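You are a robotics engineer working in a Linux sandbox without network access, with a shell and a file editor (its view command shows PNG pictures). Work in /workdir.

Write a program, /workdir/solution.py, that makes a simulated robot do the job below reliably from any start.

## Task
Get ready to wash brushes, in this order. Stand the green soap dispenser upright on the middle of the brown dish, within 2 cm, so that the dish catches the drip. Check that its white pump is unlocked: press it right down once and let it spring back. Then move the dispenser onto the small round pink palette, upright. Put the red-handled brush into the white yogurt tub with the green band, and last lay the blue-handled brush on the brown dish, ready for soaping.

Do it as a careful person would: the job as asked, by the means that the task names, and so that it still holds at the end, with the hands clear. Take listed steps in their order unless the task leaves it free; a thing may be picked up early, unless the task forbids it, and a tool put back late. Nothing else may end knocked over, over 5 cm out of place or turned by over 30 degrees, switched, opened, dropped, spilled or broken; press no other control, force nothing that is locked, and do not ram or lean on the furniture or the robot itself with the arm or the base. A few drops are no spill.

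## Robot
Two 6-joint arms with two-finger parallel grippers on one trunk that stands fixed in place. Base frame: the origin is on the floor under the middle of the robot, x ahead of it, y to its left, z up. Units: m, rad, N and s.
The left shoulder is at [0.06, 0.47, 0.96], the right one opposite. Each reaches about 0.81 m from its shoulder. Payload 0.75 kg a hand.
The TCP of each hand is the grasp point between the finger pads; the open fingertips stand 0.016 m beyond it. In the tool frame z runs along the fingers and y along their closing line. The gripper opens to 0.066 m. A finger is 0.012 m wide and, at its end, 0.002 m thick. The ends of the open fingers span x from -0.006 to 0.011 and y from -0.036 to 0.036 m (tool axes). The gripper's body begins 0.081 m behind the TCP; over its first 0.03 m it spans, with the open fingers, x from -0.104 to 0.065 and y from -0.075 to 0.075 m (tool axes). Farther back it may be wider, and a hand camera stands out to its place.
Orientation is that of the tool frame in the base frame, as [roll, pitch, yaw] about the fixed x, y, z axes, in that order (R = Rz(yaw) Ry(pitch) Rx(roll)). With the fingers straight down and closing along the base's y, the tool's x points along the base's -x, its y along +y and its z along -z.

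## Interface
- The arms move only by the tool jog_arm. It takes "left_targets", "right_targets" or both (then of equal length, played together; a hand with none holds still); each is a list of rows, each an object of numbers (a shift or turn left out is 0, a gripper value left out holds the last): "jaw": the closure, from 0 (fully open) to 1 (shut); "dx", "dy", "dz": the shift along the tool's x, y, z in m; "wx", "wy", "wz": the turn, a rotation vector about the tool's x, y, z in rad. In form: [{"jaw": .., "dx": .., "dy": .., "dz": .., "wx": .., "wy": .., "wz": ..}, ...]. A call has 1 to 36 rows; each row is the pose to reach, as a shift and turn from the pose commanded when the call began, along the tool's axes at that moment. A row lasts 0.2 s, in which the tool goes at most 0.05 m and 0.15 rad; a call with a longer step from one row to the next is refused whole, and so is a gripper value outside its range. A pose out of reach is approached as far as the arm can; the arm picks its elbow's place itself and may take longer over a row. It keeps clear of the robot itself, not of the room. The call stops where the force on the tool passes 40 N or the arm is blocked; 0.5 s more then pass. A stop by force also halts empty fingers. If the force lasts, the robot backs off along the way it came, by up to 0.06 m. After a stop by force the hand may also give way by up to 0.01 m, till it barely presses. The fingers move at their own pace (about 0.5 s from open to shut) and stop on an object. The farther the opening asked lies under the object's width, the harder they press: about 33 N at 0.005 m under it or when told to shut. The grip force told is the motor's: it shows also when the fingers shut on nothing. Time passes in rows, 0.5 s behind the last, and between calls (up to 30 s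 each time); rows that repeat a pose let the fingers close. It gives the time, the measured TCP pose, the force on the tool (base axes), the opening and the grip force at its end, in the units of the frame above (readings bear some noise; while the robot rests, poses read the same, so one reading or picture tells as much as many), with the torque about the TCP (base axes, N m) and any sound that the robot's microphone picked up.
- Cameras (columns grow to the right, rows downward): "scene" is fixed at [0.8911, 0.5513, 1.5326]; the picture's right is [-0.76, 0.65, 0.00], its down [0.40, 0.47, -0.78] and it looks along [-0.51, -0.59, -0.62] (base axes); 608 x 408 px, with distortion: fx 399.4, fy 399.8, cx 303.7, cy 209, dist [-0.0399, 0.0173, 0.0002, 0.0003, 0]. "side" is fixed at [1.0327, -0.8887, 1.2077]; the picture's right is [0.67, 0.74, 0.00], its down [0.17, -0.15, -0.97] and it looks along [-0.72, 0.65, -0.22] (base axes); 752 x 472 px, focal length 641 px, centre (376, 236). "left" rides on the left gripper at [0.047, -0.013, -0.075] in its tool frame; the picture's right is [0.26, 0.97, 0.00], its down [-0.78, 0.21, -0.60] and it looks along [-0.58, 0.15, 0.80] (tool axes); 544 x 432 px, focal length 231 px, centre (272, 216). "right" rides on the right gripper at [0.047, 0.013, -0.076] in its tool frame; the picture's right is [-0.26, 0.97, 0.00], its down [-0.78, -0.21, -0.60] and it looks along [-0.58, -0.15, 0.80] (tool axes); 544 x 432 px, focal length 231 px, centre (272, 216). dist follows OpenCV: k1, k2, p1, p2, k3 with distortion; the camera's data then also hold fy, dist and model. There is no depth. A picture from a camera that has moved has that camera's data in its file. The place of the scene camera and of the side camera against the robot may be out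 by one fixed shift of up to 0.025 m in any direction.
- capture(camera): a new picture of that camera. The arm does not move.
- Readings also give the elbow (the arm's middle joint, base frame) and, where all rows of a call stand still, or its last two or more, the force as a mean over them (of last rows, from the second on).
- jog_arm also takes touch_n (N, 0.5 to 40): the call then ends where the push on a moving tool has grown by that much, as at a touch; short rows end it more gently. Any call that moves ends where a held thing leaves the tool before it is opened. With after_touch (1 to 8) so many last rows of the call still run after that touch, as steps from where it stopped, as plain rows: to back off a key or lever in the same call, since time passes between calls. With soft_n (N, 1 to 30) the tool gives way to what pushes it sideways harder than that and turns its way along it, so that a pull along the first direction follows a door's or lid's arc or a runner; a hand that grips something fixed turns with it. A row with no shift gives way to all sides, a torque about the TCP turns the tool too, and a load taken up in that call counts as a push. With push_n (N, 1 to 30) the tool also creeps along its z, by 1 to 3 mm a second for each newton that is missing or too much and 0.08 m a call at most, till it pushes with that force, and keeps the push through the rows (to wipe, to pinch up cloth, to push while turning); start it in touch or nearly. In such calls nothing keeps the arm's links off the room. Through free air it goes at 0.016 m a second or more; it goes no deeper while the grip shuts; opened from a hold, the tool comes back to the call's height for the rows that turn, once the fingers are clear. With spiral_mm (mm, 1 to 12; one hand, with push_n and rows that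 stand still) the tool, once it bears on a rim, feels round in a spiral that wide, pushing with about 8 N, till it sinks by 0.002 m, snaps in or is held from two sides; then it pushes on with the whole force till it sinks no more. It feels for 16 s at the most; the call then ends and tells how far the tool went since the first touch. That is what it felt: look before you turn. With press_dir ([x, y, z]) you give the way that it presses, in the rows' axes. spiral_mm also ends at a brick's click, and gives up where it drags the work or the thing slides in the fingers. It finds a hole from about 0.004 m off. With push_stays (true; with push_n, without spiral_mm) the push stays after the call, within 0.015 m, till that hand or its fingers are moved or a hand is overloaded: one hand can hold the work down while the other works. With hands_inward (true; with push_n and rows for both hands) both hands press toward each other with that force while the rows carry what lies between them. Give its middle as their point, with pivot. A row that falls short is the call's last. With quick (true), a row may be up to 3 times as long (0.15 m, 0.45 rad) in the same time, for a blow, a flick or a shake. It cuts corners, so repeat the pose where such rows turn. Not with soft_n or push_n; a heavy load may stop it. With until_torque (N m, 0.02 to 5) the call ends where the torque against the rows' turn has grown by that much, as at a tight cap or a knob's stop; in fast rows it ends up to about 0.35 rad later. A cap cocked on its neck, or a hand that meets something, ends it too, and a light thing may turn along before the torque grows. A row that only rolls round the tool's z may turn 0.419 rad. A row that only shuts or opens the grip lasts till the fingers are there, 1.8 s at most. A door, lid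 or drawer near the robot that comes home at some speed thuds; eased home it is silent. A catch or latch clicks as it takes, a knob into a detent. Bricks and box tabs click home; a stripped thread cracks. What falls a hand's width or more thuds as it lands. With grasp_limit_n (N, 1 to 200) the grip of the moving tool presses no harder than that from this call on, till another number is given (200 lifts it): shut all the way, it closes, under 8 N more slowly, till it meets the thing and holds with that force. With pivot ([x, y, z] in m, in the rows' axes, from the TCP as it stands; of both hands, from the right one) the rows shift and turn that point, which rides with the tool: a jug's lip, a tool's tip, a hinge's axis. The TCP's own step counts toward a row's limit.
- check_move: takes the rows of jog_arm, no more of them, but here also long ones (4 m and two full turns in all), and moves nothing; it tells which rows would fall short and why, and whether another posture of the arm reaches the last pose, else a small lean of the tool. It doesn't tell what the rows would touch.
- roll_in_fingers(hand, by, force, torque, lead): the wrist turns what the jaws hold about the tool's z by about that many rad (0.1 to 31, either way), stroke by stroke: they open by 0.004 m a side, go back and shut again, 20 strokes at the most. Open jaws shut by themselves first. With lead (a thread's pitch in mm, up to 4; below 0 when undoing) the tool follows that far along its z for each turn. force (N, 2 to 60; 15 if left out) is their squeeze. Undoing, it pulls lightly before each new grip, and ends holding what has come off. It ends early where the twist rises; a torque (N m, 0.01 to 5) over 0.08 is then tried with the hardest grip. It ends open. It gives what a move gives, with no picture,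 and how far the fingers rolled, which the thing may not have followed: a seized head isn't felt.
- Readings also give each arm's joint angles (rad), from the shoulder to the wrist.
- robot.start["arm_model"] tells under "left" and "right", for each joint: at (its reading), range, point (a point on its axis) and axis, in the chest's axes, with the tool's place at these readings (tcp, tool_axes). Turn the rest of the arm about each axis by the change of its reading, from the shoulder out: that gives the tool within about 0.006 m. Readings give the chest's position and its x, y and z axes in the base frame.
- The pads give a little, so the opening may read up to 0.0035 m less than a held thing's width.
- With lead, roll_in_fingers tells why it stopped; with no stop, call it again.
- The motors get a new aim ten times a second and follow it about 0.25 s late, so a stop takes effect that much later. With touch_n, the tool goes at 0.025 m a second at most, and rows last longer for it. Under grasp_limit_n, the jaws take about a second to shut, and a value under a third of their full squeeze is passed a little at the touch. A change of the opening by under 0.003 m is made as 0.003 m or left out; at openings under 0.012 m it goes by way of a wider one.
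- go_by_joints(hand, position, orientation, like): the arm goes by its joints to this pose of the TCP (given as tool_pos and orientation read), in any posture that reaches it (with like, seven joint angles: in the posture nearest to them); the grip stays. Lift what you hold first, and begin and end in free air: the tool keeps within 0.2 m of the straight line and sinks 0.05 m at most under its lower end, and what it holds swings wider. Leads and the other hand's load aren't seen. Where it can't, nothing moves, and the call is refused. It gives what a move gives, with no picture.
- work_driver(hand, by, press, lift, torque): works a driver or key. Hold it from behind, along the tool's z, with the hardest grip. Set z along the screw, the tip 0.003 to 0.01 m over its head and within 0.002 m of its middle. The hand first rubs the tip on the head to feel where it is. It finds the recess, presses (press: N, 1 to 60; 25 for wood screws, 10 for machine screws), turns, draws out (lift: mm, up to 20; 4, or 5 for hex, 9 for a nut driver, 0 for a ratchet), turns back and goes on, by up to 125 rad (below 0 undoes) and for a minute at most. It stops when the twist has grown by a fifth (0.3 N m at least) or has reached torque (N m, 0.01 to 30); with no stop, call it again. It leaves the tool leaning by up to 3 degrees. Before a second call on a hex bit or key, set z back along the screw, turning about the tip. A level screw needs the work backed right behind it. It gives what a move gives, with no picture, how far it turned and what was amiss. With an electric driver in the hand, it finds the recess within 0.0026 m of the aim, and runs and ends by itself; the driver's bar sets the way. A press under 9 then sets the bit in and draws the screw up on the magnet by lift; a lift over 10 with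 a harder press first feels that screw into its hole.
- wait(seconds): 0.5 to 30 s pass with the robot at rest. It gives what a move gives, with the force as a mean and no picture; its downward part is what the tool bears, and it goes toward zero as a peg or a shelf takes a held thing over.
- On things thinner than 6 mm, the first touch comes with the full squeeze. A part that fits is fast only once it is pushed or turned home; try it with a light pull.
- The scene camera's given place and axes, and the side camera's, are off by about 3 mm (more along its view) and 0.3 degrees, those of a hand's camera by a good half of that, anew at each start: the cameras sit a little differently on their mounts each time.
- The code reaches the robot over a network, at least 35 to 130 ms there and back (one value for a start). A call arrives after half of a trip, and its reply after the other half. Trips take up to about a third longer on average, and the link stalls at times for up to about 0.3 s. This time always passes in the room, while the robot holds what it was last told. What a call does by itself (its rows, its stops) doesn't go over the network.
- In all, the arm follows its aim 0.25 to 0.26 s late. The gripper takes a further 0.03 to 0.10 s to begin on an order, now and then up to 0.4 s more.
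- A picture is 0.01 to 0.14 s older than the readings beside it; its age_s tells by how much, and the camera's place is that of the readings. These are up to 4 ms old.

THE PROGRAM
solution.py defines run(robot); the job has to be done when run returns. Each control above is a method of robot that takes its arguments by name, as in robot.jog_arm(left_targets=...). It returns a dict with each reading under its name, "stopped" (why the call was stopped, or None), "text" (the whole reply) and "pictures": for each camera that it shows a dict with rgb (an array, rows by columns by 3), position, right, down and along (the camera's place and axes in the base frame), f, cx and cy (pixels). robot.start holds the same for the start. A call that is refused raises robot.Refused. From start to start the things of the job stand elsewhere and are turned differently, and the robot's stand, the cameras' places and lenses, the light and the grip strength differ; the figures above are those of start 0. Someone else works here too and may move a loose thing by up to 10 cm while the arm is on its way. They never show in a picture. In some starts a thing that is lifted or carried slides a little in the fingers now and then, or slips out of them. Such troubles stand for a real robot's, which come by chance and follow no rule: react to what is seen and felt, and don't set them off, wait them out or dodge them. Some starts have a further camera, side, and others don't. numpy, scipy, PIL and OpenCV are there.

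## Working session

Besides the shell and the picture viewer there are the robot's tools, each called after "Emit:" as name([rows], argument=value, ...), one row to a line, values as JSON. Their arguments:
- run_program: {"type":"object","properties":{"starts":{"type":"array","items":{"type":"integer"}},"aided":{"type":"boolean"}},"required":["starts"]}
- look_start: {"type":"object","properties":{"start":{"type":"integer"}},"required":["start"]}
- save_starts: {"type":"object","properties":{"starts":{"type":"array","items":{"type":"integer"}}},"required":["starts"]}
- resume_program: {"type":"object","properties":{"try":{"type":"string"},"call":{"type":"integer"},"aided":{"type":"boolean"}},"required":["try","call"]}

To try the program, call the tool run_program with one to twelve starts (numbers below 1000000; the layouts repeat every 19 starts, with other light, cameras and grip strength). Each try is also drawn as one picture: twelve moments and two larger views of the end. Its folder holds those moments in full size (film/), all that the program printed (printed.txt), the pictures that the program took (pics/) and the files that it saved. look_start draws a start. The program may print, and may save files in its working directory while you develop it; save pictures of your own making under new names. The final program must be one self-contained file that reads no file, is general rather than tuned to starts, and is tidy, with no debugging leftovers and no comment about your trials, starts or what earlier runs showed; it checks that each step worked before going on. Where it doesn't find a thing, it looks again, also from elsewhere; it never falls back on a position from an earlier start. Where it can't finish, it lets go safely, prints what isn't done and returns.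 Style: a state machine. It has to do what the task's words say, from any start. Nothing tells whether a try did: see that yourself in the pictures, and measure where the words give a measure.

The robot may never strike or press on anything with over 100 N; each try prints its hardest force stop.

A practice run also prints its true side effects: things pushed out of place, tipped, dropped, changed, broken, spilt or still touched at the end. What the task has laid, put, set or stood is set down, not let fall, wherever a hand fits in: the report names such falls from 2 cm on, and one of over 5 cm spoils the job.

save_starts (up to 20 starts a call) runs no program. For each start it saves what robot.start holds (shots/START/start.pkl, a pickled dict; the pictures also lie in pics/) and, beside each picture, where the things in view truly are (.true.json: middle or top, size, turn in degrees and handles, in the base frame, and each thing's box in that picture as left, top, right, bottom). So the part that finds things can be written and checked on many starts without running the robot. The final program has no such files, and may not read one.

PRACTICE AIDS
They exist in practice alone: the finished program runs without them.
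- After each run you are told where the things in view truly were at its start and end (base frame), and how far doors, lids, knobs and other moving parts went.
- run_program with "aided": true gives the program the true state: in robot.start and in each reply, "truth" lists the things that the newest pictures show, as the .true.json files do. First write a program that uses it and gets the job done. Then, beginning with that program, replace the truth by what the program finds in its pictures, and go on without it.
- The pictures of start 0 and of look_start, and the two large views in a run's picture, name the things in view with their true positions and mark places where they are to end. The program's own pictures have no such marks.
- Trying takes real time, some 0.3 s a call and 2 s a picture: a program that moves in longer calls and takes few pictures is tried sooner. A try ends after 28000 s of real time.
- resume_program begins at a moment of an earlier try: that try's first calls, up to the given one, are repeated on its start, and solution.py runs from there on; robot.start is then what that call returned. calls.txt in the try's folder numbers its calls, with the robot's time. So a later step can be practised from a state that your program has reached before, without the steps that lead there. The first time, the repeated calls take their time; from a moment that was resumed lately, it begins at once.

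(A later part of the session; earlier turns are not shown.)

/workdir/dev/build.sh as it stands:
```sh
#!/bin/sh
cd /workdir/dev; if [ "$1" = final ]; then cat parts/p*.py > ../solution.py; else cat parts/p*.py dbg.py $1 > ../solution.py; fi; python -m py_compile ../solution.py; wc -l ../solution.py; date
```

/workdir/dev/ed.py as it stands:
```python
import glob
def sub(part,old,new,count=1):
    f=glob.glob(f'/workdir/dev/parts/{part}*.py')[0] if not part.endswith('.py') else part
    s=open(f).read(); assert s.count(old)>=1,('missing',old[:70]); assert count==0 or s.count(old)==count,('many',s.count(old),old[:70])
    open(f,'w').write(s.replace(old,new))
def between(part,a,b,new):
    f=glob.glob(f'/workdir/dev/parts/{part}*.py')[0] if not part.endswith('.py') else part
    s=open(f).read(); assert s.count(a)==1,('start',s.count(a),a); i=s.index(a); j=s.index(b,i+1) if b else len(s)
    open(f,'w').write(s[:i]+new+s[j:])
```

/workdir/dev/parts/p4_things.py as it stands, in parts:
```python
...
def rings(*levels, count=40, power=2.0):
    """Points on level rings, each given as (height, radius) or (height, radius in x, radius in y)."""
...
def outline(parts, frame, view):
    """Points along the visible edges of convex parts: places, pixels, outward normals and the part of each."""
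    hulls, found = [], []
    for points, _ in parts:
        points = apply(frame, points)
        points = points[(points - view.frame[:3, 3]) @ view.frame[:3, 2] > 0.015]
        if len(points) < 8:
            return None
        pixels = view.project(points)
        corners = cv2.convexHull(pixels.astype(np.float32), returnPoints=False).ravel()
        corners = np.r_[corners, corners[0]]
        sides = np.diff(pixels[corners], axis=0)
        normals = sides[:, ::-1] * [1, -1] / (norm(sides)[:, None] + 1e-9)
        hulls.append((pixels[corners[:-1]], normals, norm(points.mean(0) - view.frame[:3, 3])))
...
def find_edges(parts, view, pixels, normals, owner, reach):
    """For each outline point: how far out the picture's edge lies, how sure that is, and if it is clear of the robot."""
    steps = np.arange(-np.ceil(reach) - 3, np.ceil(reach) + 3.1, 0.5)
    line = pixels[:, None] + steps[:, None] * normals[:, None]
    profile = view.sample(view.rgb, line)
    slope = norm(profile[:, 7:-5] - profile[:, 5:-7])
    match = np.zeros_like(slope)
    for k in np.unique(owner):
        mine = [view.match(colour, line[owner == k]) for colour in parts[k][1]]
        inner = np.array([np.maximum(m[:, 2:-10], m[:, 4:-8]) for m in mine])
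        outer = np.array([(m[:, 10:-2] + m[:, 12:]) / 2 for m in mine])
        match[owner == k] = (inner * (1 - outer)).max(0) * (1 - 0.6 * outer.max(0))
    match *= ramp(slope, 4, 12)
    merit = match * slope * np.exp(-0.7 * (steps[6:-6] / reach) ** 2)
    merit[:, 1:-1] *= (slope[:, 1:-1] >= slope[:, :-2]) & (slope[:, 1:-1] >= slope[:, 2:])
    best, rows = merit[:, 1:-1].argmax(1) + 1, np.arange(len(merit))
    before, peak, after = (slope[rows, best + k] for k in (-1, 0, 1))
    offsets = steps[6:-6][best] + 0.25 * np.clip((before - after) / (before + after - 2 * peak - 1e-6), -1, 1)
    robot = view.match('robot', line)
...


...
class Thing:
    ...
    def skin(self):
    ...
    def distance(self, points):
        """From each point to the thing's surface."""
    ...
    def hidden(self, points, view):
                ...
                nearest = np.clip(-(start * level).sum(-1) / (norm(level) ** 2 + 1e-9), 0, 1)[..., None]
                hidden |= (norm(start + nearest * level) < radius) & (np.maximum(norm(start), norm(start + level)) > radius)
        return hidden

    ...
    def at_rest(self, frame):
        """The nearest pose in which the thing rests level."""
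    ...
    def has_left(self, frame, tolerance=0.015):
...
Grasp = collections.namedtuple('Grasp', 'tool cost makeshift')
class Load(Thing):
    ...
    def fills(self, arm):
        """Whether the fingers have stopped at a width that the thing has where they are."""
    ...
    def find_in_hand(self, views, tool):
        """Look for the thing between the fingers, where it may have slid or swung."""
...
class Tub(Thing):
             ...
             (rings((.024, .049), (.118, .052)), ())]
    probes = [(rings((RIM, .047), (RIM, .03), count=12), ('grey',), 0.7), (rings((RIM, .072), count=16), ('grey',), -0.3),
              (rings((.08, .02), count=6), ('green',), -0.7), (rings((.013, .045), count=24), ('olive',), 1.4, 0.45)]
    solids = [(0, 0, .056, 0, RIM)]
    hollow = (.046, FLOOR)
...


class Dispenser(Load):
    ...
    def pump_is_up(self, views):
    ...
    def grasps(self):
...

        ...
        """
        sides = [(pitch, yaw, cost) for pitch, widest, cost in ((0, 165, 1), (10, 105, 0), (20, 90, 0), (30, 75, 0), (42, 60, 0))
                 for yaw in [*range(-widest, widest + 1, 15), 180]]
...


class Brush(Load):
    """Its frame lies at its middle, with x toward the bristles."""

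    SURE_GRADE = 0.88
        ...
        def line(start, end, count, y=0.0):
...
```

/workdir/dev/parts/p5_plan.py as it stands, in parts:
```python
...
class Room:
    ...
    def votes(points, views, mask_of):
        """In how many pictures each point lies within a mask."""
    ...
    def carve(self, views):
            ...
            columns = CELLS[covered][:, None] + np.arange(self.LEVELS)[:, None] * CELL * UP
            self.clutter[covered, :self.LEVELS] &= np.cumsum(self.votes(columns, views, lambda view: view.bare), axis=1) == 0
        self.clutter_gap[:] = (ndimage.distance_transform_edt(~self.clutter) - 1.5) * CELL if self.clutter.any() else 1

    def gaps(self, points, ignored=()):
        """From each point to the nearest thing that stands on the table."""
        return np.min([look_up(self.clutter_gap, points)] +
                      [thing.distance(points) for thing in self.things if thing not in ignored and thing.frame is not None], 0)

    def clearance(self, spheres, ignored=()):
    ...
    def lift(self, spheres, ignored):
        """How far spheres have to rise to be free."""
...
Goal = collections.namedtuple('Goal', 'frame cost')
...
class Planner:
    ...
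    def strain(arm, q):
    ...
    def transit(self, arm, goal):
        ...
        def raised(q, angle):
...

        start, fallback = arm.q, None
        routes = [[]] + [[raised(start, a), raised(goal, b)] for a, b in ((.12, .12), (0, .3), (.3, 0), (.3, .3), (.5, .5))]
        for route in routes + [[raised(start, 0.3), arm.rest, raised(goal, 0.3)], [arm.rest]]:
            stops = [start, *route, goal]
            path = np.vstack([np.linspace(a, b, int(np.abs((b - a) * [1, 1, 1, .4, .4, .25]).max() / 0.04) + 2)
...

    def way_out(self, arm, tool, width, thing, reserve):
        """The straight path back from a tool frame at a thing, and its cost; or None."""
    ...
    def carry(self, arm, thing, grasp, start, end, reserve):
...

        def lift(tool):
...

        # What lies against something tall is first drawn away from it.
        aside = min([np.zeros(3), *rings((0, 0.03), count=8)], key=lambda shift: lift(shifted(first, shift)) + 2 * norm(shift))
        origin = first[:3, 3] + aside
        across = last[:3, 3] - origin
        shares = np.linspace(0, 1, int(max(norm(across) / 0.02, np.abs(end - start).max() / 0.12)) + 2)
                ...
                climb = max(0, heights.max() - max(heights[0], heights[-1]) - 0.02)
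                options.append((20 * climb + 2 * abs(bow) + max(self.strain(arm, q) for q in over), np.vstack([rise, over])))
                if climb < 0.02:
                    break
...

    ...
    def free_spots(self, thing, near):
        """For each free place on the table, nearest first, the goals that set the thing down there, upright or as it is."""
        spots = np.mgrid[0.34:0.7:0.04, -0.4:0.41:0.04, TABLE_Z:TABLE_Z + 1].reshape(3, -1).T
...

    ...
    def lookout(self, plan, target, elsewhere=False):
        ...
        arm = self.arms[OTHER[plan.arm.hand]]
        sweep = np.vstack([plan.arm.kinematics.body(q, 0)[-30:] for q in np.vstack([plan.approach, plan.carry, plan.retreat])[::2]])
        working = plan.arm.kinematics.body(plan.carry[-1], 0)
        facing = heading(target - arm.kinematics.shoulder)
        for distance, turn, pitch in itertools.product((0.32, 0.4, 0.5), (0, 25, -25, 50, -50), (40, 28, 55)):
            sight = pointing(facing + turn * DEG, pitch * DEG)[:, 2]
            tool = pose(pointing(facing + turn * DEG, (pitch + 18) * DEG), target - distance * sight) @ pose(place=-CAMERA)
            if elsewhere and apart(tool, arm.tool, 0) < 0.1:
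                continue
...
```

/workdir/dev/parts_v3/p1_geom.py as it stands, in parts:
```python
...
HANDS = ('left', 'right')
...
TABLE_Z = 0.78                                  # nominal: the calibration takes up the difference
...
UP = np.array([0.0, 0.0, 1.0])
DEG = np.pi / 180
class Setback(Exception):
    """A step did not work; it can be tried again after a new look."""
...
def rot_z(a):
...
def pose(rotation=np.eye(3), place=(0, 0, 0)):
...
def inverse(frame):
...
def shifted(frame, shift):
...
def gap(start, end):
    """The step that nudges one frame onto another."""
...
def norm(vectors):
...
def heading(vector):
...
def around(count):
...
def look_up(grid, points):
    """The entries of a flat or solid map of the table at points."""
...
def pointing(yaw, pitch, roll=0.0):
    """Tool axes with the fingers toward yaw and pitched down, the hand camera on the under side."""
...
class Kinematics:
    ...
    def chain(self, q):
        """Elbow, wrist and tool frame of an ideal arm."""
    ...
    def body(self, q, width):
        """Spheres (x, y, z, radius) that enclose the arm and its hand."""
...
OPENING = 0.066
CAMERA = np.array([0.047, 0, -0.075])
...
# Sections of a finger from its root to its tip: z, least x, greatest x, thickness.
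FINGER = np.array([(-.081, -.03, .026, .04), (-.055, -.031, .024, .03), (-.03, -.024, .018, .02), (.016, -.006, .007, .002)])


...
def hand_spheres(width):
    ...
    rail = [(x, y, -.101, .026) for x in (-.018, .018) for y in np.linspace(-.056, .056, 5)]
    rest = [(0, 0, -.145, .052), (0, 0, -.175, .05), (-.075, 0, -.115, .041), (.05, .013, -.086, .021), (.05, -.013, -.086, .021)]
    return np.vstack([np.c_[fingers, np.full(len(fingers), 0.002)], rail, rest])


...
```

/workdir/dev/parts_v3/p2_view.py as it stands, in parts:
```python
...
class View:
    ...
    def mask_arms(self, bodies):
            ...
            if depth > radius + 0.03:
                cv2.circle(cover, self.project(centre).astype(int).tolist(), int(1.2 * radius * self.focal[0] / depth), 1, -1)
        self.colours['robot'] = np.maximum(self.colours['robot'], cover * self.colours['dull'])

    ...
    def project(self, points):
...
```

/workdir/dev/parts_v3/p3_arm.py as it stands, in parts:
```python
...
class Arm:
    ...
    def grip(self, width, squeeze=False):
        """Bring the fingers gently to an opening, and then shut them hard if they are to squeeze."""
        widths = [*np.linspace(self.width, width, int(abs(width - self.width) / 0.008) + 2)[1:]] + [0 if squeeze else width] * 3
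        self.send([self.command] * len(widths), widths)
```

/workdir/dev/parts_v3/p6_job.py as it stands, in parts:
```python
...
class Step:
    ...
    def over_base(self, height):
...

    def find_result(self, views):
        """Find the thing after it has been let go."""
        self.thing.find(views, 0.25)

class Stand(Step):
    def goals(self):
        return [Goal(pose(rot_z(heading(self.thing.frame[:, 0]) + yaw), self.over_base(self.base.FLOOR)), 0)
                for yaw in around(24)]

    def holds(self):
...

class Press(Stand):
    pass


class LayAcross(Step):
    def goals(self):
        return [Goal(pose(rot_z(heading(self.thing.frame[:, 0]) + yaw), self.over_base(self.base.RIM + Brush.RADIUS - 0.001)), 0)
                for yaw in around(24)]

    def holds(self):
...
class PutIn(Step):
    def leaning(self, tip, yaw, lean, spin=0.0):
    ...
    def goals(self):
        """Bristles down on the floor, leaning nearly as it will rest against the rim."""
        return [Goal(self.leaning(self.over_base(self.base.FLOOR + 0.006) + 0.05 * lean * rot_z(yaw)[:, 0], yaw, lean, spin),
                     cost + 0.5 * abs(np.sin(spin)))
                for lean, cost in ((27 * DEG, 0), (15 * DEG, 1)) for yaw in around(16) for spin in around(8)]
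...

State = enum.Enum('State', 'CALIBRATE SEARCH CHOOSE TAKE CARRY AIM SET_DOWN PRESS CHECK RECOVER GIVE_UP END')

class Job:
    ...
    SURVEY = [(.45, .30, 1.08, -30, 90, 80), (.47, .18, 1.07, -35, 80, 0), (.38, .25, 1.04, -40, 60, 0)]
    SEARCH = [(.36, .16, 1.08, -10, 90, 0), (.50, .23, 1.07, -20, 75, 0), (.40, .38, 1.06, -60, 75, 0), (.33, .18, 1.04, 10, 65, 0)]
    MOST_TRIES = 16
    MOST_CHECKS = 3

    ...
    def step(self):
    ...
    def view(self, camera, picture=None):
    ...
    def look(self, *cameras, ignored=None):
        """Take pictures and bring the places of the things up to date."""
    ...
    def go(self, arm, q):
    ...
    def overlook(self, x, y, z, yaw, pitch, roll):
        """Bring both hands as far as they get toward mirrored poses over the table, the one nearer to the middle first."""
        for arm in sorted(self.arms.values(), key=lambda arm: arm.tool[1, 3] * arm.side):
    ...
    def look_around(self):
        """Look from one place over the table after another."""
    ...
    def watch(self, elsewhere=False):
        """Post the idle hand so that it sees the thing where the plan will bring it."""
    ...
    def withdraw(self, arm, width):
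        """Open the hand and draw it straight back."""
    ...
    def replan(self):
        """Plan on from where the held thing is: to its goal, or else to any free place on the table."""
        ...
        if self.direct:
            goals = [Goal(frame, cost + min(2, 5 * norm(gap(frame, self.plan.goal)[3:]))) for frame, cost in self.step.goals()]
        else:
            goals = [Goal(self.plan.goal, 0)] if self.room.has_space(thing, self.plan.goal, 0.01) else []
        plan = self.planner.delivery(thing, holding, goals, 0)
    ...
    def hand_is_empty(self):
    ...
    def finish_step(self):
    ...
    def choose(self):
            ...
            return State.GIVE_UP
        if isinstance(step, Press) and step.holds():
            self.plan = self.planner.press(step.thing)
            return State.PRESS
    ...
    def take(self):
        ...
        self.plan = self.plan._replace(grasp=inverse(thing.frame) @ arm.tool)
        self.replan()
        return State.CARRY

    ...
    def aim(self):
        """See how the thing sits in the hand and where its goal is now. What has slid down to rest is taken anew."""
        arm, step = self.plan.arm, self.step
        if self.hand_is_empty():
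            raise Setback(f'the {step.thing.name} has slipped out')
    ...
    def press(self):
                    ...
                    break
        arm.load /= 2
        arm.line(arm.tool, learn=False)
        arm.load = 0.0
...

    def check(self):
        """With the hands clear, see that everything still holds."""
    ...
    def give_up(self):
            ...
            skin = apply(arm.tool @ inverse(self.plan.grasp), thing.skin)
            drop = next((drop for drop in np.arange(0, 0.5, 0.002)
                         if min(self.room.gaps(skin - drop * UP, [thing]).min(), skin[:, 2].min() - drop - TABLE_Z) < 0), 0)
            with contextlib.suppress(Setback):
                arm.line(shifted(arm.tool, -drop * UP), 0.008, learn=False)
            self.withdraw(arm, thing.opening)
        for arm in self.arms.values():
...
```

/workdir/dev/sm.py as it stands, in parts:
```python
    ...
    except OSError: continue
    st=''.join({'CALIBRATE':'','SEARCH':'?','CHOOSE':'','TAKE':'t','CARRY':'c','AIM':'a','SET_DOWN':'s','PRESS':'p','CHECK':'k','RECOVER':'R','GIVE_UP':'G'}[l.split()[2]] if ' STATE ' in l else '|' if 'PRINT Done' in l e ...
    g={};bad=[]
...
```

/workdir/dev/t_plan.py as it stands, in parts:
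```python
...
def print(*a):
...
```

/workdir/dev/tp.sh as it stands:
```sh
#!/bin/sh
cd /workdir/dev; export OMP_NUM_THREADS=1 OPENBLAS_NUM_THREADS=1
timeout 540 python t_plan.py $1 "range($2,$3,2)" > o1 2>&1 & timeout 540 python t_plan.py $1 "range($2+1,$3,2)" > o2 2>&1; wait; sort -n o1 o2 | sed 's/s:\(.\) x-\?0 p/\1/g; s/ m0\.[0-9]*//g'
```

```bash
cd /workdir/dev; cat > x2.py <<'E'
from ed import *
sub('p1',"""FINGER = np.array([(-.081, -.03, .026, .04), (-.055, -.031, .024, .03), (-.03, -.024, .018, .02), (.016, -.006, .007, .002)])
""","""FINGER = np.array([(-.081, -.030, .026, .04), (-.055, -.031, .024, .03),
                   (-.030, -.024, .018, .02), (.016, -.006, .007, .002)])
""")
sub('p1',"""    rest = [(0, 0, -.145, .052), (0, 0, -.175, .05), (-.075, 0, -.115, .041), (.05, .013, -.086, .021), (.05, -.013, -.086, .021)]
    return np.vstack([np.c_[fingers, np.full(len(fingers), 0.002)], rail, rest])
""","""    housing = [(0, 0, -.145, .052), (0, 0, -.175, .05), (-.075, 0, -.115, .041)]
    camera = [(.05, y, -.086, .021) for y in (.013, -.013)]
    return np.vstack([np.c_[fingers, np.full(len(fingers), 0.002)], rail, housing, camera])
""")
sub('p2',"""                cv2.circle(cover, self.project(centre).astype(int).tolist(), int(1.2 * radius * self.focal[0] / depth), 1, -1)
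""","""                size = int(1.2 * radius * self.focal[0] / depth)
                cv2.circle(cover, self.project(centre).astype(int).tolist(), size, 1, -1)
""")
sub('p3',"""        widths = [*np.linspace(self.width, width, int(abs(width - self.width) / 0.008) + 2)[1:]] + [0 if squeeze else width] * 3
""","""        steps = np.linspace(self.width, width, int(abs(width - self.width) / 0.008) + 2)
        widths = [*steps[1:]] + [0 if squeeze else width] * 3
""")
sub('p4','"""For each outline point: how far out the picture\'s edge lies, how sure that is, and if it is clear of the robot."""',
 '"""For each outline point: how far out the edge lies, how sure that is, and if it is clear of the robot."""')
sub('p4',"""                hidden |= (norm(start + nearest * level) < radius) & (np.maximum(norm(start), norm(start + level)) > radius)
""","""                farthest = np.maximum(norm(start), norm(start + level))
                hidden |= (norm(start + nearest * level) < radius) & (farthest > radius)
""")
sub('p4',"""    probes = [(rings((RIM, .047), (RIM, .03), count=12), ('grey',), 0.7), (rings((RIM, .072), count=16), ('grey',), -0.3),
""","""    probes = [(rings((RIM, .047), (RIM, .03), count=12), ('grey',), 0.7),
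              (rings((RIM, .072), count=16), ('grey',), -0.3),
""")
between('p4',"        sides = [(pitch, yaw, cost) for pitch, widest","\n\nclass Brush","""        fans = (0, 165, 1), (10, 105, 0), (20, 90, 0), (30, 75, 0), (42, 60, 0)
        sides = [(pitch, yaw, cost) for pitch, widest, cost in fans for yaw in [*range(-widest, widest + 1, 15), 180]]
        sides += [(pitch, side * yaw, 1) for pitch in (-12, -24, -36) for yaw in (70, 90, 110) for side in (1, -1)]
        return [Grasp(pose(pointing(yaw * DEG, pitch * DEG), self.COLLAR * UP),
                      cost + abs(pitch - 20) / 50 + max(0, abs(yaw) - 90) / 100, pitch < 0)
                for pitch, yaw, cost in sides]
""")
sub('p5',"""            self.clutter[covered, :self.LEVELS] &= np.cumsum(self.votes(columns, views, lambda view: view.bare), axis=1) == 0
""","""            seen_through = self.votes(columns, views, lambda view: view.bare)
            self.clutter[covered, :self.LEVELS] &= np.cumsum(seen_through, axis=1) == 0
""")
sub('p5',"""        return np.min([look_up(self.clutter_gap, points)] +
                      [thing.distance(points) for thing in self.things if thing not in ignored and thing.frame is not None], 0)
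""","""        known = [thing for thing in self.things if thing not in ignored and thing.frame is not None]
        return np.min([look_up(self.clutter_gap, points)] + [thing.distance(points) for thing in known], 0)
""")
sub('p5',"""        routes = [[]] + [[raised(start, a), raised(goal, b)] for a, b in ((.12, .12), (0, .3), (.3, 0), (.3, .3), (.5, .5))]
        for route in routes + [[raised(start, 0.3), arm.rest, raised(goal, 0.3)], [arm.rest]]:
""","""        arches = [[raised(start, a), raised(goal, b)] for a, b in ((.12, .12), (0, .3), (.3, 0), (.3, .3), (.5, .5))]
        for route in [[], *arches, [raised(start, 0.3), arm.rest, raised(goal, 0.3)], [arm.rest]]:
""")
sub('p5',"""        aside = min([np.zeros(3), *rings((0, 0.03), count=8)], key=lambda shift: lift(shifted(first, shift)) + 2 * norm(shift))
""","""        aside = min([np.zeros(3), *rings((0, 0.03), count=8)],
                    key=lambda shift: lift(shifted(first, shift)) + 2 * norm(shift))
""")
sub('p5',"""                options.append((20 * climb + 2 * abs(bow) + max(self.strain(arm, q) for q in over), np.vstack([rise, over])))
""","""                cost = 20 * climb + 2 * abs(bow) + max(self.strain(arm, q) for q in over)
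                options.append((cost, np.vstack([rise, over])))
""")
sub('p5',"""        found = []
        for arm, grasp in itertools.product(self.arms.values(), thing.grasps):
            if grasp.makeshift <= makeshift and (way := self.way_out(arm, frame @ grasp.tool, thing.opening, thing, reserve)):
""","""        found, grasps = [], [grasp for grasp in thing.grasps if makeshift or not grasp.makeshift]
        for arm, grasp in itertools.product(self.arms.values(), grasps):
            if way := self.way_out(arm, frame @ grasp.tool, thing.opening, thing, reserve):
""")
sub('p5','"""For each free place on the table, nearest first, the goals that set the thing down there, upright or as it is."""',
 '"""For each free place on the table, nearest first, the goals that set the thing there, upright or as it is."""')
sub('p5',"""        sweep = np.vstack([plan.arm.kinematics.body(q, 0)[-30:] for q in np.vstack([plan.approach, plan.carry, plan.retreat])[::2]])
""","""        postures = np.vstack([plan.approach, plan.carry, plan.retreat])
        sweep = np.vstack([plan.arm.kinematics.body(q, 0)[-30:] for q in postures[::2]])
""")
sub('p5',"""            sight = pointing(facing + turn * DEG, pitch * DEG)[:, 2]
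            tool = pose(pointing(facing + turn * DEG, (pitch + 18) * DEG), target - distance * sight) @ pose(place=-CAMERA)
""","""            yaw = facing + turn * DEG
            sight = pointing(yaw, pitch * DEG)[:, 2]
            tool = pose(pointing(yaw, (pitch + 18) * DEG), target - distance * sight) @ pose(place=-CAMERA)
""")
sub('p6',"""    def find_result(self, views):
        \"\"\"Find the thing after it has been let go.\"\"\"
""","""    def level_goals(self, height):
        present = heading(self.thing.frame[:, 0])
        return [Goal(pose(rot_z(present + yaw), self.over_base(height)), 0) for yaw in around(24)]

    def find_result(self, views):
        \"\"\"Find the thing after it has been let go.\"\"\"
""")
sub('p6',"""        return [Goal(pose(rot_z(heading(self.thing.frame[:, 0]) + yaw), self.over_base(self.base.FLOOR)), 0)
                for yaw in around(24)]
""","""        return self.level_goals(self.base.FLOOR)
""")
sub('p6',"""        return [Goal(pose(rot_z(heading(self.thing.frame[:, 0]) + yaw), self.over_base(self.base.RIM + Brush.RADIUS - 0.001)), 0)
                for yaw in around(24)]
""","""        return self.level_goals(self.base.RIM + Brush.RADIUS - 0.001)
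""")
sub('p6',"""class Press(Stand):
    pass
""","""class Press(Stand):
    \"\"\"Press the pump once, while the dispenser stands on its base.\"\"\"

    pressed = False
""")
sub('p6',"""        return [Goal(self.leaning(self.over_base(self.base.FLOOR + 0.006) + 0.05 * lean * rot_z(yaw)[:, 0], yaw, lean, spin),
""","""        middle = self.over_base(self.base.FLOOR + 0.006)
        return [Goal(self.leaning(middle + 0.05 * lean * rot_z(yaw)[:, 0], yaw, lean, spin),
""")
sub('p6',"""    SEARCH = [(.36, .16, 1.08, -10, 90, 0), (.50, .23, 1.07, -20, 75, 0), (.40, .38, 1.06, -60, 75, 0), (.33, .18, 1.04, 10, 65, 0)]
""","""    SEARCH = [(.36, .16, 1.08, -10, 90, 0), (.50, .23, 1.07, -20, 75, 0), (.40, .38, 1.06, -60, 75, 0),
              (.33, .18, 1.04, 10, 65, 0)]
""")
sub('p6','"""Bring both hands as far as they get toward mirrored poses over the table, the one nearer to the middle first."""',
 '"""Bring both hands as far as they get toward mirrored poses over the table, the inner one first."""')
sub('p6',"""            goals = [Goal(frame, cost + min(2, 5 * norm(gap(frame, self.plan.goal)[3:]))) for frame, cost in self.step.goals()]
""","""            goals = [Goal(frame, cost + min(2, 5 * norm(gap(frame, self.plan.goal)[3:])))
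                     for frame, cost in self.step.goals()]
""")
between('p6',"        arm, step = self.plan.arm, self.step\n        if self.hand_is_empty():","        self.replan()\n        if apart","""        arm, thing, base = self.plan.arm, self.step.thing, self.step.base
        if self.hand_is_empty():
            raise Setback(f'the {thing.name} has slipped out')
        thing.frame = arm.tool @ inverse(self.plan.grasp)
        for looks_left in reversed(range(3)):
            thing.find_in_hand(self.look(*HANDS, ignored=thing), arm.tool)
            if thing.seen and (base.seen or not self.direct):
                break
            if looks_left:
                self.watch(elsewhere=True)
        if thing.seen and not thing.fills(arm) and not thing.has_left(thing.at_rest(thing.frame), 0.005):
            self.withdraw(arm, thing.opening)
            return State.CHOOSE
        self.direct &= base.seen
""")
sub('p6',"AIM SET_DOWN PRESS CHECK","AIM SET_DOWN PRESS INSPECT CHECK")
sub('p6',"""        if isinstance(step, Press) and step.holds():
""","""        if isinstance(step, Press) and step.pressed:
            return State.INSPECT
        if isinstance(step, Press) and step.holds():
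""")
between('p6',"        arm.load /= 2\n","    def check(self):","""        step.pressed = 0.7 < depths[-1] / dispenser.STROKE < 1.8
        arm.load /= 2
        arm.line(arm.tool, learn=False)
        arm.load = 0.0
        arm.line(shifted(tool, 0.015 * UP), 0.005, learn=False)
        if not step.pressed:
            raise Setback('the pump was not pressed right down')
        self.withdraw(arm, OPENING)
        return State.INSPECT

    def inspect(self):
        \"\"\"See that the pump has sprung back.\"\"\"
        dispenser, self.plan = self.step.thing, None
        for views in itertools.chain([self.look(*HANDS)], self.look_around()):
            if dispenser.seen and dispenser.pump_is_up(views):
                self.finish_step()
                return State.CHOOSE
        if not dispenser.seen:
            return State.SEARCH
        print('The pump has not sprung back.')
        return State.GIVE_UP

""")
sub('p6',"""            drop = next((drop for drop in np.arange(0, 0.5, 0.002)
                         if min(self.room.gaps(skin - drop * UP, [thing]).min(), skin[:, 2].min() - drop - TABLE_Z) < 0), 0)
            with contextlib.suppress(Setback):
                arm.line(shifted(arm.tool, -drop * UP), 0.008, learn=False)
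""","""            way = 0.0
            while way <= skin[:, 2].min() - TABLE_Z and self.room.gaps(skin - way * UP, [thing]).min() >= 0:
                way += 0.002
            with contextlib.suppress(Setback):
                arm.line(shifted(arm.tool, -way * UP), 0.008, learn=False)
""")
sub('sm.py',"'PRESS':'p',","'PRESS':'p','INSPECT':'i',")
E
python x2.py; ./build.sh final; awk 'length>120{print FILENAME":"FNR": "$0}' parts/p*.py; python unused.py; ./tp.sh 0.1 48 58
```

```text
1829 ../solution.py
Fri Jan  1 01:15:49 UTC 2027
once: ['calibrate', 'set_down', 'recover', 'choose', 'inspect', 'aim', 'give_up', 'check']
width_at {'point'}
48 2s R20>20 h48 | P:R p30 | R20>20 h47 | r:L x-70 p90>0 h151 | b:L x3 p78>78 h45
49 18s R20>20 h47 | P:L p30 | R20>20 h48 | r:L x-90 p78>-7 h150 | b:L x31 p66>66 h48
50 21s R30>30 h13 | L10>10 h48 | P:L p20 | L10>10 h46 | r:L x31 p66>66 h13 | r:L x-67 p78>-11 h152 | nolook | b:L x-92 p56>56 h77
51 23s R10>10 h48 | P:L p30 | R10>10 h48 | r:L x35 p56>56 h143 | r:L x-70 p90>19 h152 | nolook | b:L x31 p66>66 h47
52 44s R10>10 h47 | P:R p20 | R10>10 h48 | r:L x30 p56>56 h13 | r:L x-67 p78>-11 h151 | b:R x-90 p78>78 h16 | b:R x-97 p56>56 h68
53 11s R10>10 h46 | P:L p20 | L10>10 h48 | r:L x-70 p90>19 h151 | nolook | b:L x-97 p56>56 h62
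54 6s L10>10 h48 | P:L p30 | L20>20 h47 | r:L x-70 p90>0 h149 | nolook | b:L x-90 p78>78 h52
55 12s R10>10 h48 | P:R p30 | R20>20 h48 | r:L x-84 p78>-11 h153 | b:L x-90 p78>78 h49
56 4s R20>20 h48 | P:R p30 | R20>20 h48 | r:L x-70 p90>-0 h151 | b:L x-90 p78>78 h49
57 3s R20>20 h48 | P:R p30 | R20>20 h47 | r:L x-73 p78>30 h151 | b:L x-90 p78>78 h51
```

```bash
cd /workdir/dev; ./build.sh; grep -n "truth\|WHAT" ../solution.py | cut -c1-120; df -h /workdir | tail -1; free -m | head -2
```

```text
1889 ../solution.py
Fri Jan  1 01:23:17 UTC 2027
1845:    for t in [t for t in r.get('truth',[]) if t['name'] in NAMES.values() or 'pump' in t['name']] if control=='capt
1887:    LOG.append(0); pickle.dump(('start',{},robot.start),STREAM); TRUE.update({t['name']:t for t in robot.start.get(
/dev/vda        252G  7.2G   75G   9% /
               total        used        free      shared  buff/cache   available
Mem:            3984         269        3782          13         113        3715
```

Emit:
run_program(starts=[40,41,42,43,44,45,46,47], aided=false)

```text
start 40: the program ran to its end; ended at 267 s after 164 calls; force stops 0; side effects: none; picture: runs/017_start40/film.png
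truly, at the start (base frame, m): soap dispenser middle [0.574, -0.322, 0.848], turned 90.0 degrees; glazed dish middle [0.591, -0.112, 0.793], turned 96.0 degrees; soap dispenser pump middle [0.574, -0.332, 0.938], slid to -0.0 (shut 0.0, open 0.013); round palette middle [0.405, -0.243, 0.786], turned 27.0 degrees; wash brush middle [0.474, 0.263, 0.786], turned -175.0 degrees; yogurt tub middle [0.628, 0.094, 0.844], turned 48.0 degrees; glaze brush middle [0.393, 0.1, 0.786], turned 74.0 degrees
truly, at the end (base frame, m): soap dispenser middle [0.406, -0.243, 0.861], turned 91.0 degrees; glazed dish middle [0.591, -0.112, 0.793], turned 96.0 degrees; soap dispenser pump middle [0.406, -0.252, 0.95], slid to -0.0 (shut 0.0, open 0.013); round palette middle [0.405, -0.243, 0.786], turned 27.0 degrees; wash brush middle [0.626, 0.118, 0.878], turned -89.0 degrees; yogurt tub middle [0.628, 0.094, 0.844], turned 48.0 degrees; glaze brush middle [0.593, -0.11, 0.811], turned 30.0 degrees; string spool middle [0.41, 0.4, 0.818], turned 90.0 degrees; twine offcut middle [0.51, 0.404, 0.782]
truly, parts that move: soap dispenser pump slides from 0 (shut) to 13 (open) mm: -0 at the start, -0 to 13 on the way, -0 at the end; stickered laptop lid turns from 0 (shut) to 135 (open) degrees: 107 at the start, 107 to 107 on the way, 107 at the end
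100 Setback: the red brush has moved.

start 41: the program ran to its end; ended at 338 s after 198 calls; force stops 0; side effects: none; picture: runs/017_start41/film.png
truly, at the start (base frame, m): soap dispenser middle [0.507, -0.294, 0.848], turned 90.0 degrees; glazed dish middle [0.61, -0.093, 0.793], turned -52.0 degrees; soap dispenser pump middle [0.507, -0.304, 0.938], slid to -0.0 (shut 0.0, open 0.013); round palette middle [0.376, -0.183, 0.786], turned 47.0 degrees; wash brush middle [0.545, 0.247, 0.786], turned -175.0 degrees; yogurt tub middle [0.645, 0.103, 0.844], turned -175.0 degrees; glaze brush middle [0.37, 0.25, 0.786], turned -115.0 degrees
truly, at the end (base frame, m): soap dispenser middle [0.378, -0.182, 0.861], turned 90.0 degrees; glazed dish middle [0.611, -0.092, 0.793], turned -52.0 degrees; soap dispenser pump middle [0.378, -0.192, 0.95], slid to -0.0 (shut 0.0, open 0.013); round palette middle [0.376, -0.183, 0.786], turned 47.0 degrees; wash brush middle [0.644, 0.128, 0.878], turned -90.0 degrees; yogurt tub middle [0.645, 0.103, 0.844], turned -175.0 degrees; glaze brush middle [0.606, -0.096, 0.811], turned -135.0 degrees; string spool middle [0.36, 0.45, 0.818], turned 90.0 degrees; twine offcut middle [0.46, 0.454, 0.782]; card set middle [0.64, 0.388, 0.819], turned 108.0 degrees; card set middle [0.645, 0.386, 0.822], turned 120.0 degrees; card set middle [0.649, 0.387, 0.825], turned 112.0 degrees; card set middle [0.655, 0.382, 0.828], turned 117.0 degrees; paperback book middle [0.643, 0.364, 0.797], turned 110.0 degrees
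truly, parts that move: soap dispenser pump slides from 0 (shut) to 13 (open) mm: -0 at the start, -0 to 13 on the way, -0 at the end; stickered laptop lid turns from 0 (shut) to 135 (open) degrees: 107 at the start, 107 to 107 on the way, 107 at the end

start 42: the program ran to its end; ended at 257 s after 168 calls; force stops 0; side effects: none; picture: runs/017_start42/film.png
truly, at the start (base frame, m): soap dispenser middle [0.672, -0.128, 0.848], turned 90.0 degrees; glazed dish middle [0.519, -0.017, 0.793], turned -93.0 degrees; soap dispenser pump middle [0.672, -0.138, 0.938], slid to -0.0 (shut 0.0, open 0.013); round palette middle [0.531, -0.188, 0.786], turned 15.0 degrees; wash brush middle [0.468, 0.243, 0.786], turned 96.0 degrees; yogurt tub middle [0.568, 0.133, 0.844], turned 88.0 degrees; glaze brush middle [0.423, 0.026, 0.786], turned -90.0 degrees; string spool middle [0.36, 0.45, 0.818], turned 90.0 degrees
truly, at the end (base frame, m): soap dispenser middle [0.53, -0.186, 0.861], turned 75.0 degrees; glazed dish middle [0.519, -0.017, 0.793], turned -93.0 degrees; soap dispenser pump middle [0.527, -0.196, 0.95], slid to -0.0 (shut 0.0, open 0.013); round palette middle [0.531, -0.188, 0.786], turned 15.0 degrees; wash brush middle [0.568, 0.108, 0.878], turned 89.0 degrees; yogurt tub middle [0.568, 0.133, 0.844], turned 87.0 degrees; glaze brush middle [0.521, -0.017, 0.811], turned -46.0 degrees; string spool middle [0.36, 0.45, 0.818], turned 90.0 degrees; twine offcut middle [0.46, 0.454, 0.782]; card set middle [0.64, 0.388, 0.819], turned 108.0 degrees; card set middle [0.645, 0.386, 0.822], turned 120.0 degrees
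truly, parts that move: soap dispenser pump slides from 0 (shut) to 13 (open) mm: -0 at the start, -0 to 13 on the way, -0 at the end; stickered laptop lid turns from 0 (shut) to 135 (open) degrees: 107 at the start, 107 to 107 on the way, 107 at the end

start 43: the program ran to its end; ended at 270 s after 171 calls; force stops 0; side effects: none; picture: runs/017_start43/film.png
truly, at the start (base frame, m): soap dispenser middle [0.64, -0.223, 0.848], turned 90.0 degrees; glazed dish middle [0.597, 0.041, 0.793], turned 9.0 degrees; soap dispenser pump middle [0.64, -0.233, 0.938], slid to -0.0 (shut 0.0, open 0.013); round palette middle [0.431, -0.13, 0.786], turned 159.0 degrees; wash brush middle [0.422, 0.333, 0.786], turned -8.0 degrees; yogurt tub middle [0.597, 0.21, 0.844], turned 92.0 degrees; glaze brush middle [0.358, 0.143, 0.786], turned 122.0 degrees
truly, at the end (base frame, m): soap dispenser middle [0.428, -0.133, 0.86], turned 120.0 degrees; glazed dish middle [0.597, 0.041, 0.793], turned 9.0 degrees; soap dispenser pump middle [0.433, -0.142, 0.95], slid to -0.0 (shut 0.0, open 0.013); round palette middle [0.431, -0.13, 0.786], turned 159.0 degrees; wash brush middle [0.591, 0.186, 0.877], turned 69.0 degrees; yogurt tub middle [0.597, 0.21, 0.844], turned 92.0 degrees; glaze brush middle [0.6, 0.039, 0.811], turned -29.0 degrees; string spool middle [0.36, 0.5, 0.818], turned 90.0 degrees
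truly, parts that move: soap dispenser pump slides from 0 (shut) to 13 (open) mm: -0 at the start, -0 to 13 on the way, -0 at the end; stickered laptop lid turns from 0 (shut) to 135 (open) degrees: 107 at the start, 107 to 107 on the way, 107 at the end

start 44: the program ran to its end; ended at 184 s after 124 calls; force stops 0; side effects: hand soap tipped; hand soap was dropped, not set down; soap dispenser was let fall 6 cm into its place; picture: runs/017_start44/film.png
truly, at the start (base frame, m): soap dispenser middle [0.478, -0.219, 0.848], turned 90.0 degrees; glazed dish middle [0.605, -0.046, 0.793], turned 19.0 degrees; soap dispenser pump middle [0.478, -0.229, 0.938], slid to -0.0 (shut 0.0, open 0.013); round palette middle [0.364, -0.216, 0.786], turned -98.0 degrees; wash brush middle [0.474, 0.157, 0.786], turned 88.0 degrees; yogurt tub middle [0.643, 0.163, 0.844], turned 91.0 degrees; glaze brush middle [0.331, 0.194, 0.786], turned -108.0 degrees
truly, at the end (base frame, m): soap dispenser middle [0.614, -0.025, 0.818], turned 155.0 degrees; glazed dish middle [0.605, -0.047, 0.793], turned 20.0 degrees; soap dispenser pump middle [0.661, 0.052, 0.823], slid to -0.0 (shut 0.0, open 0.013); round palette middle [0.364, -0.216, 0.786], turned -98.0 degrees; wash brush middle [0.474, 0.157, 0.786], turned 88.0 degrees; yogurt tub middle [0.643, 0.163, 0.844], turned 91.0 degrees; glaze brush middle [0.331, 0.194, 0.786], turned -108.0 degrees; string spool middle [0.36, 0.45, 0.818], turned 90.0 degrees; twine offcut middle [0.46, 0.454, 0.782]
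truly, parts that move: soap dispenser pump slides from 0 (shut) to 13 (open) mm: -0 at the start, -0 to 13 on the way, -0 at the end; stickered laptop lid turns from 0 (shut) to 135 (open) degrees: 107 at the start, 107 to 107 on the way, 107 at the end
79 Setback: stopped in row 9 (right hand): the held thing left the tool; the commanded pose is now the measured one.
87 Setback: no way was found to move the soap dispenser.
92 Setback: no way was found to move the soap dispenser.
97 Setback: no way was found to move the soap dispenser.
102 Setback: no way was found to move the soap dispenser.
107 Setback: no way was found to move the soap dispenser.
112 Setback: no way was found to move the soap dispenser.
117 Setback: no way was found to move the soap dispenser.
124 Not done: stand the dispenser on the palette.
124 Not done: put the red brush into the tub.
124 Not done: lay the blue brush on the dish.

start 45: the program ran to its end; ended at 226 s after 145 calls; force stops 0; side effects: none; picture: runs/017_start45/film.png
truly, at the start (base frame, m): soap dispenser middle [0.56, -0.147, 0.848], turned 90.0 degrees; glazed dish middle [0.571, 0.02, 0.793], turned 12.0 degrees; soap dispenser pump middle [0.56, -0.157, 0.938], slid to -0.0 (shut 0.0, open 0.013); round palette middle [0.446, -0.199, 0.786], turned -100.0 degrees; wash brush middle [0.439, 0.251, 0.786], turned 84.0 degrees; yogurt tub middle [0.612, 0.206, 0.844], turned 44.0 degrees; glaze brush middle [0.349, 0.251, 0.786], turned -107.0 degrees; string spool middle [0.36, 0.5, 0.818], turned 90.0 degrees
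truly, at the end (base frame, m): soap dispenser middle [0.447, -0.199, 0.861], turned 89.0 degrees; glazed dish middle [0.571, 0.02, 0.793], turned 12.0 degrees; soap dispenser pump middle [0.447, -0.208, 0.95], slid to -0.0 (shut 0.0, open 0.013); round palette middle [0.446, -0.199, 0.786], turned -100.0 degrees; wash brush middle [0.626, 0.193, 0.871], turned 132.0 degrees; yogurt tub middle [0.613, 0.206, 0.844], turned 44.0 degrees; glaze brush middle [0.571, 0.018, 0.811], turned -47.0 degrees; string spool middle [0.36, 0.5, 0.818], turned 90.0 degrees
truly, parts that move: soap dispenser pump slides from 0 (shut) to 13 (open) mm: -0 at the start, -0 to 13 on the way, -0 at the end; stickered laptop lid turns from 0 (shut) to 135 (open) degrees: 107 at the start, 107 to 107 on the way, 107 at the end

start 46: the program ran to its end; ended at 234 s after 145 calls; force stops 0; side effects: none; picture: runs/017_start46/film.png
truly, at the start (base frame, m): soap dispenser middle [0.531, -0.179, 0.848], turned 90.0 degrees; glazed dish middle [0.424, 0.045, 0.793], turned 2.0 degrees; soap dispenser pump middle [0.531, -0.189, 0.938], slid to -0.0 (shut 0.0, open 0.013); round palette middle [0.384, -0.182, 0.786], turned 132.0 degrees; wash brush middle [0.475, 0.249, 0.786], turned -73.0 degrees; yogurt tub middle [0.624, 0.197, 0.844], turned 157.0 degrees; glaze brush middle [0.377, 0.231, 0.786], turned -88.0 degrees; string spool middle [0.36, 0.5, 0.818], turned 90.0 degrees
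truly, at the end (base frame, m): soap dispenser middle [0.385, -0.182, 0.861], turned 91.0 degrees; glazed dish middle [0.424, 0.045, 0.793], turned 2.0 degrees; soap dispenser pump middle [0.386, -0.191, 0.95], slid to -0.0 (shut 0.0, open 0.013); round palette middle [0.384, -0.182, 0.786], turned 132.0 degrees; wash brush middle [0.616, 0.221, 0.878], turned -72.0 degrees; yogurt tub middle [0.624, 0.197, 0.844], turned 157.0 degrees; glaze brush middle [0.425, 0.044, 0.811], turned -88.0 degrees; string spool middle [0.36, 0.5, 0.818], turned 90.0 degrees
truly, parts that move: soap dispenser pump slides from 0 (shut) to 13 (open) mm: -0 at the start, -0 to 13 on the way, -0 at the end; stickered laptop lid turns from 0 (shut) to 135 (open) degrees: 107 at the start, 107 to 107 on the way, 107 at the end

start 47: the program ran to its end; ended at 279 s after 163 calls; force stops 0; side effects: none; picture: runs/017_start47/film.png
truly, at the start (base frame, m): soap dispenser middle [0.515, -0.184, 0.848], turned 90.0 degrees; glazed dish middle [0.465, -0.016, 0.793], turned 91.0 degrees; soap dispenser pump middle [0.515, -0.194, 0.938], slid to -0.0 (shut 0.0, open 0.013); round palette middle [0.391, -0.213, 0.786], turned 4.0 degrees; wash brush middle [0.498, 0.24, 0.786], turned -84.0 degrees; yogurt tub middle [0.611, 0.118, 0.844], turned 14.0 degrees; glaze brush middle [0.358, 0.194, 0.786], turned 125.0 degrees; string spool middle [0.36, 0.45, 0.818], turned 90.0 degrees
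truly, at the end (base frame, m): soap dispenser middle [0.391, -0.212, 0.861], turned 111.0 degrees; glazed dish middle [0.466, -0.018, 0.793], turned 90.0 degrees; soap dispenser pump middle [0.395, -0.222, 0.95], slid to -0.0 (shut 0.0, open 0.013); round palette middle [0.391, -0.215, 0.786], turned 3.0 degrees; wash brush middle [0.61, 0.141, 0.877], turned -91.0 degrees; yogurt tub middle [0.612, 0.118, 0.844], turned 14.0 degrees; glaze brush middle [0.468, -0.019, 0.811], turned 123.0 degrees; string spool middle [0.36, 0.45, 0.818], turned 90.0 degrees; twine offcut middle [0.46, 0.454, 0.782]; card set middle [0.64, 0.388, 0.819], turned 108.0 degrees; card set middle [0.645, 0.386, 0.822], turned 120.0 degrees; card set middle [0.649, 0.387, 0.825], turned 112.0 degrees; card set middle [0.655, 0.383, 0.828], turned 117.0 degrees; card set middle [0.638, 0.393, 0.816], turned 116.0 degrees; paperback book middle [0.643, 0.365, 0.797], turned 110.0 degrees
truly, parts that move: soap dispenser pump slides from 0 (shut) to 13 (open) mm: -0 at the start, -0 to 13 on the way, -0 at the end; stickered laptop lid turns from 0 (shut) to 135 (open) degrees: 107 at the start, 107 to 107 on the way, 107 at the end
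99 Setback: stopped in row 6 (left hand): the held thing left the tool; the commanded pose is now the measured one.
```

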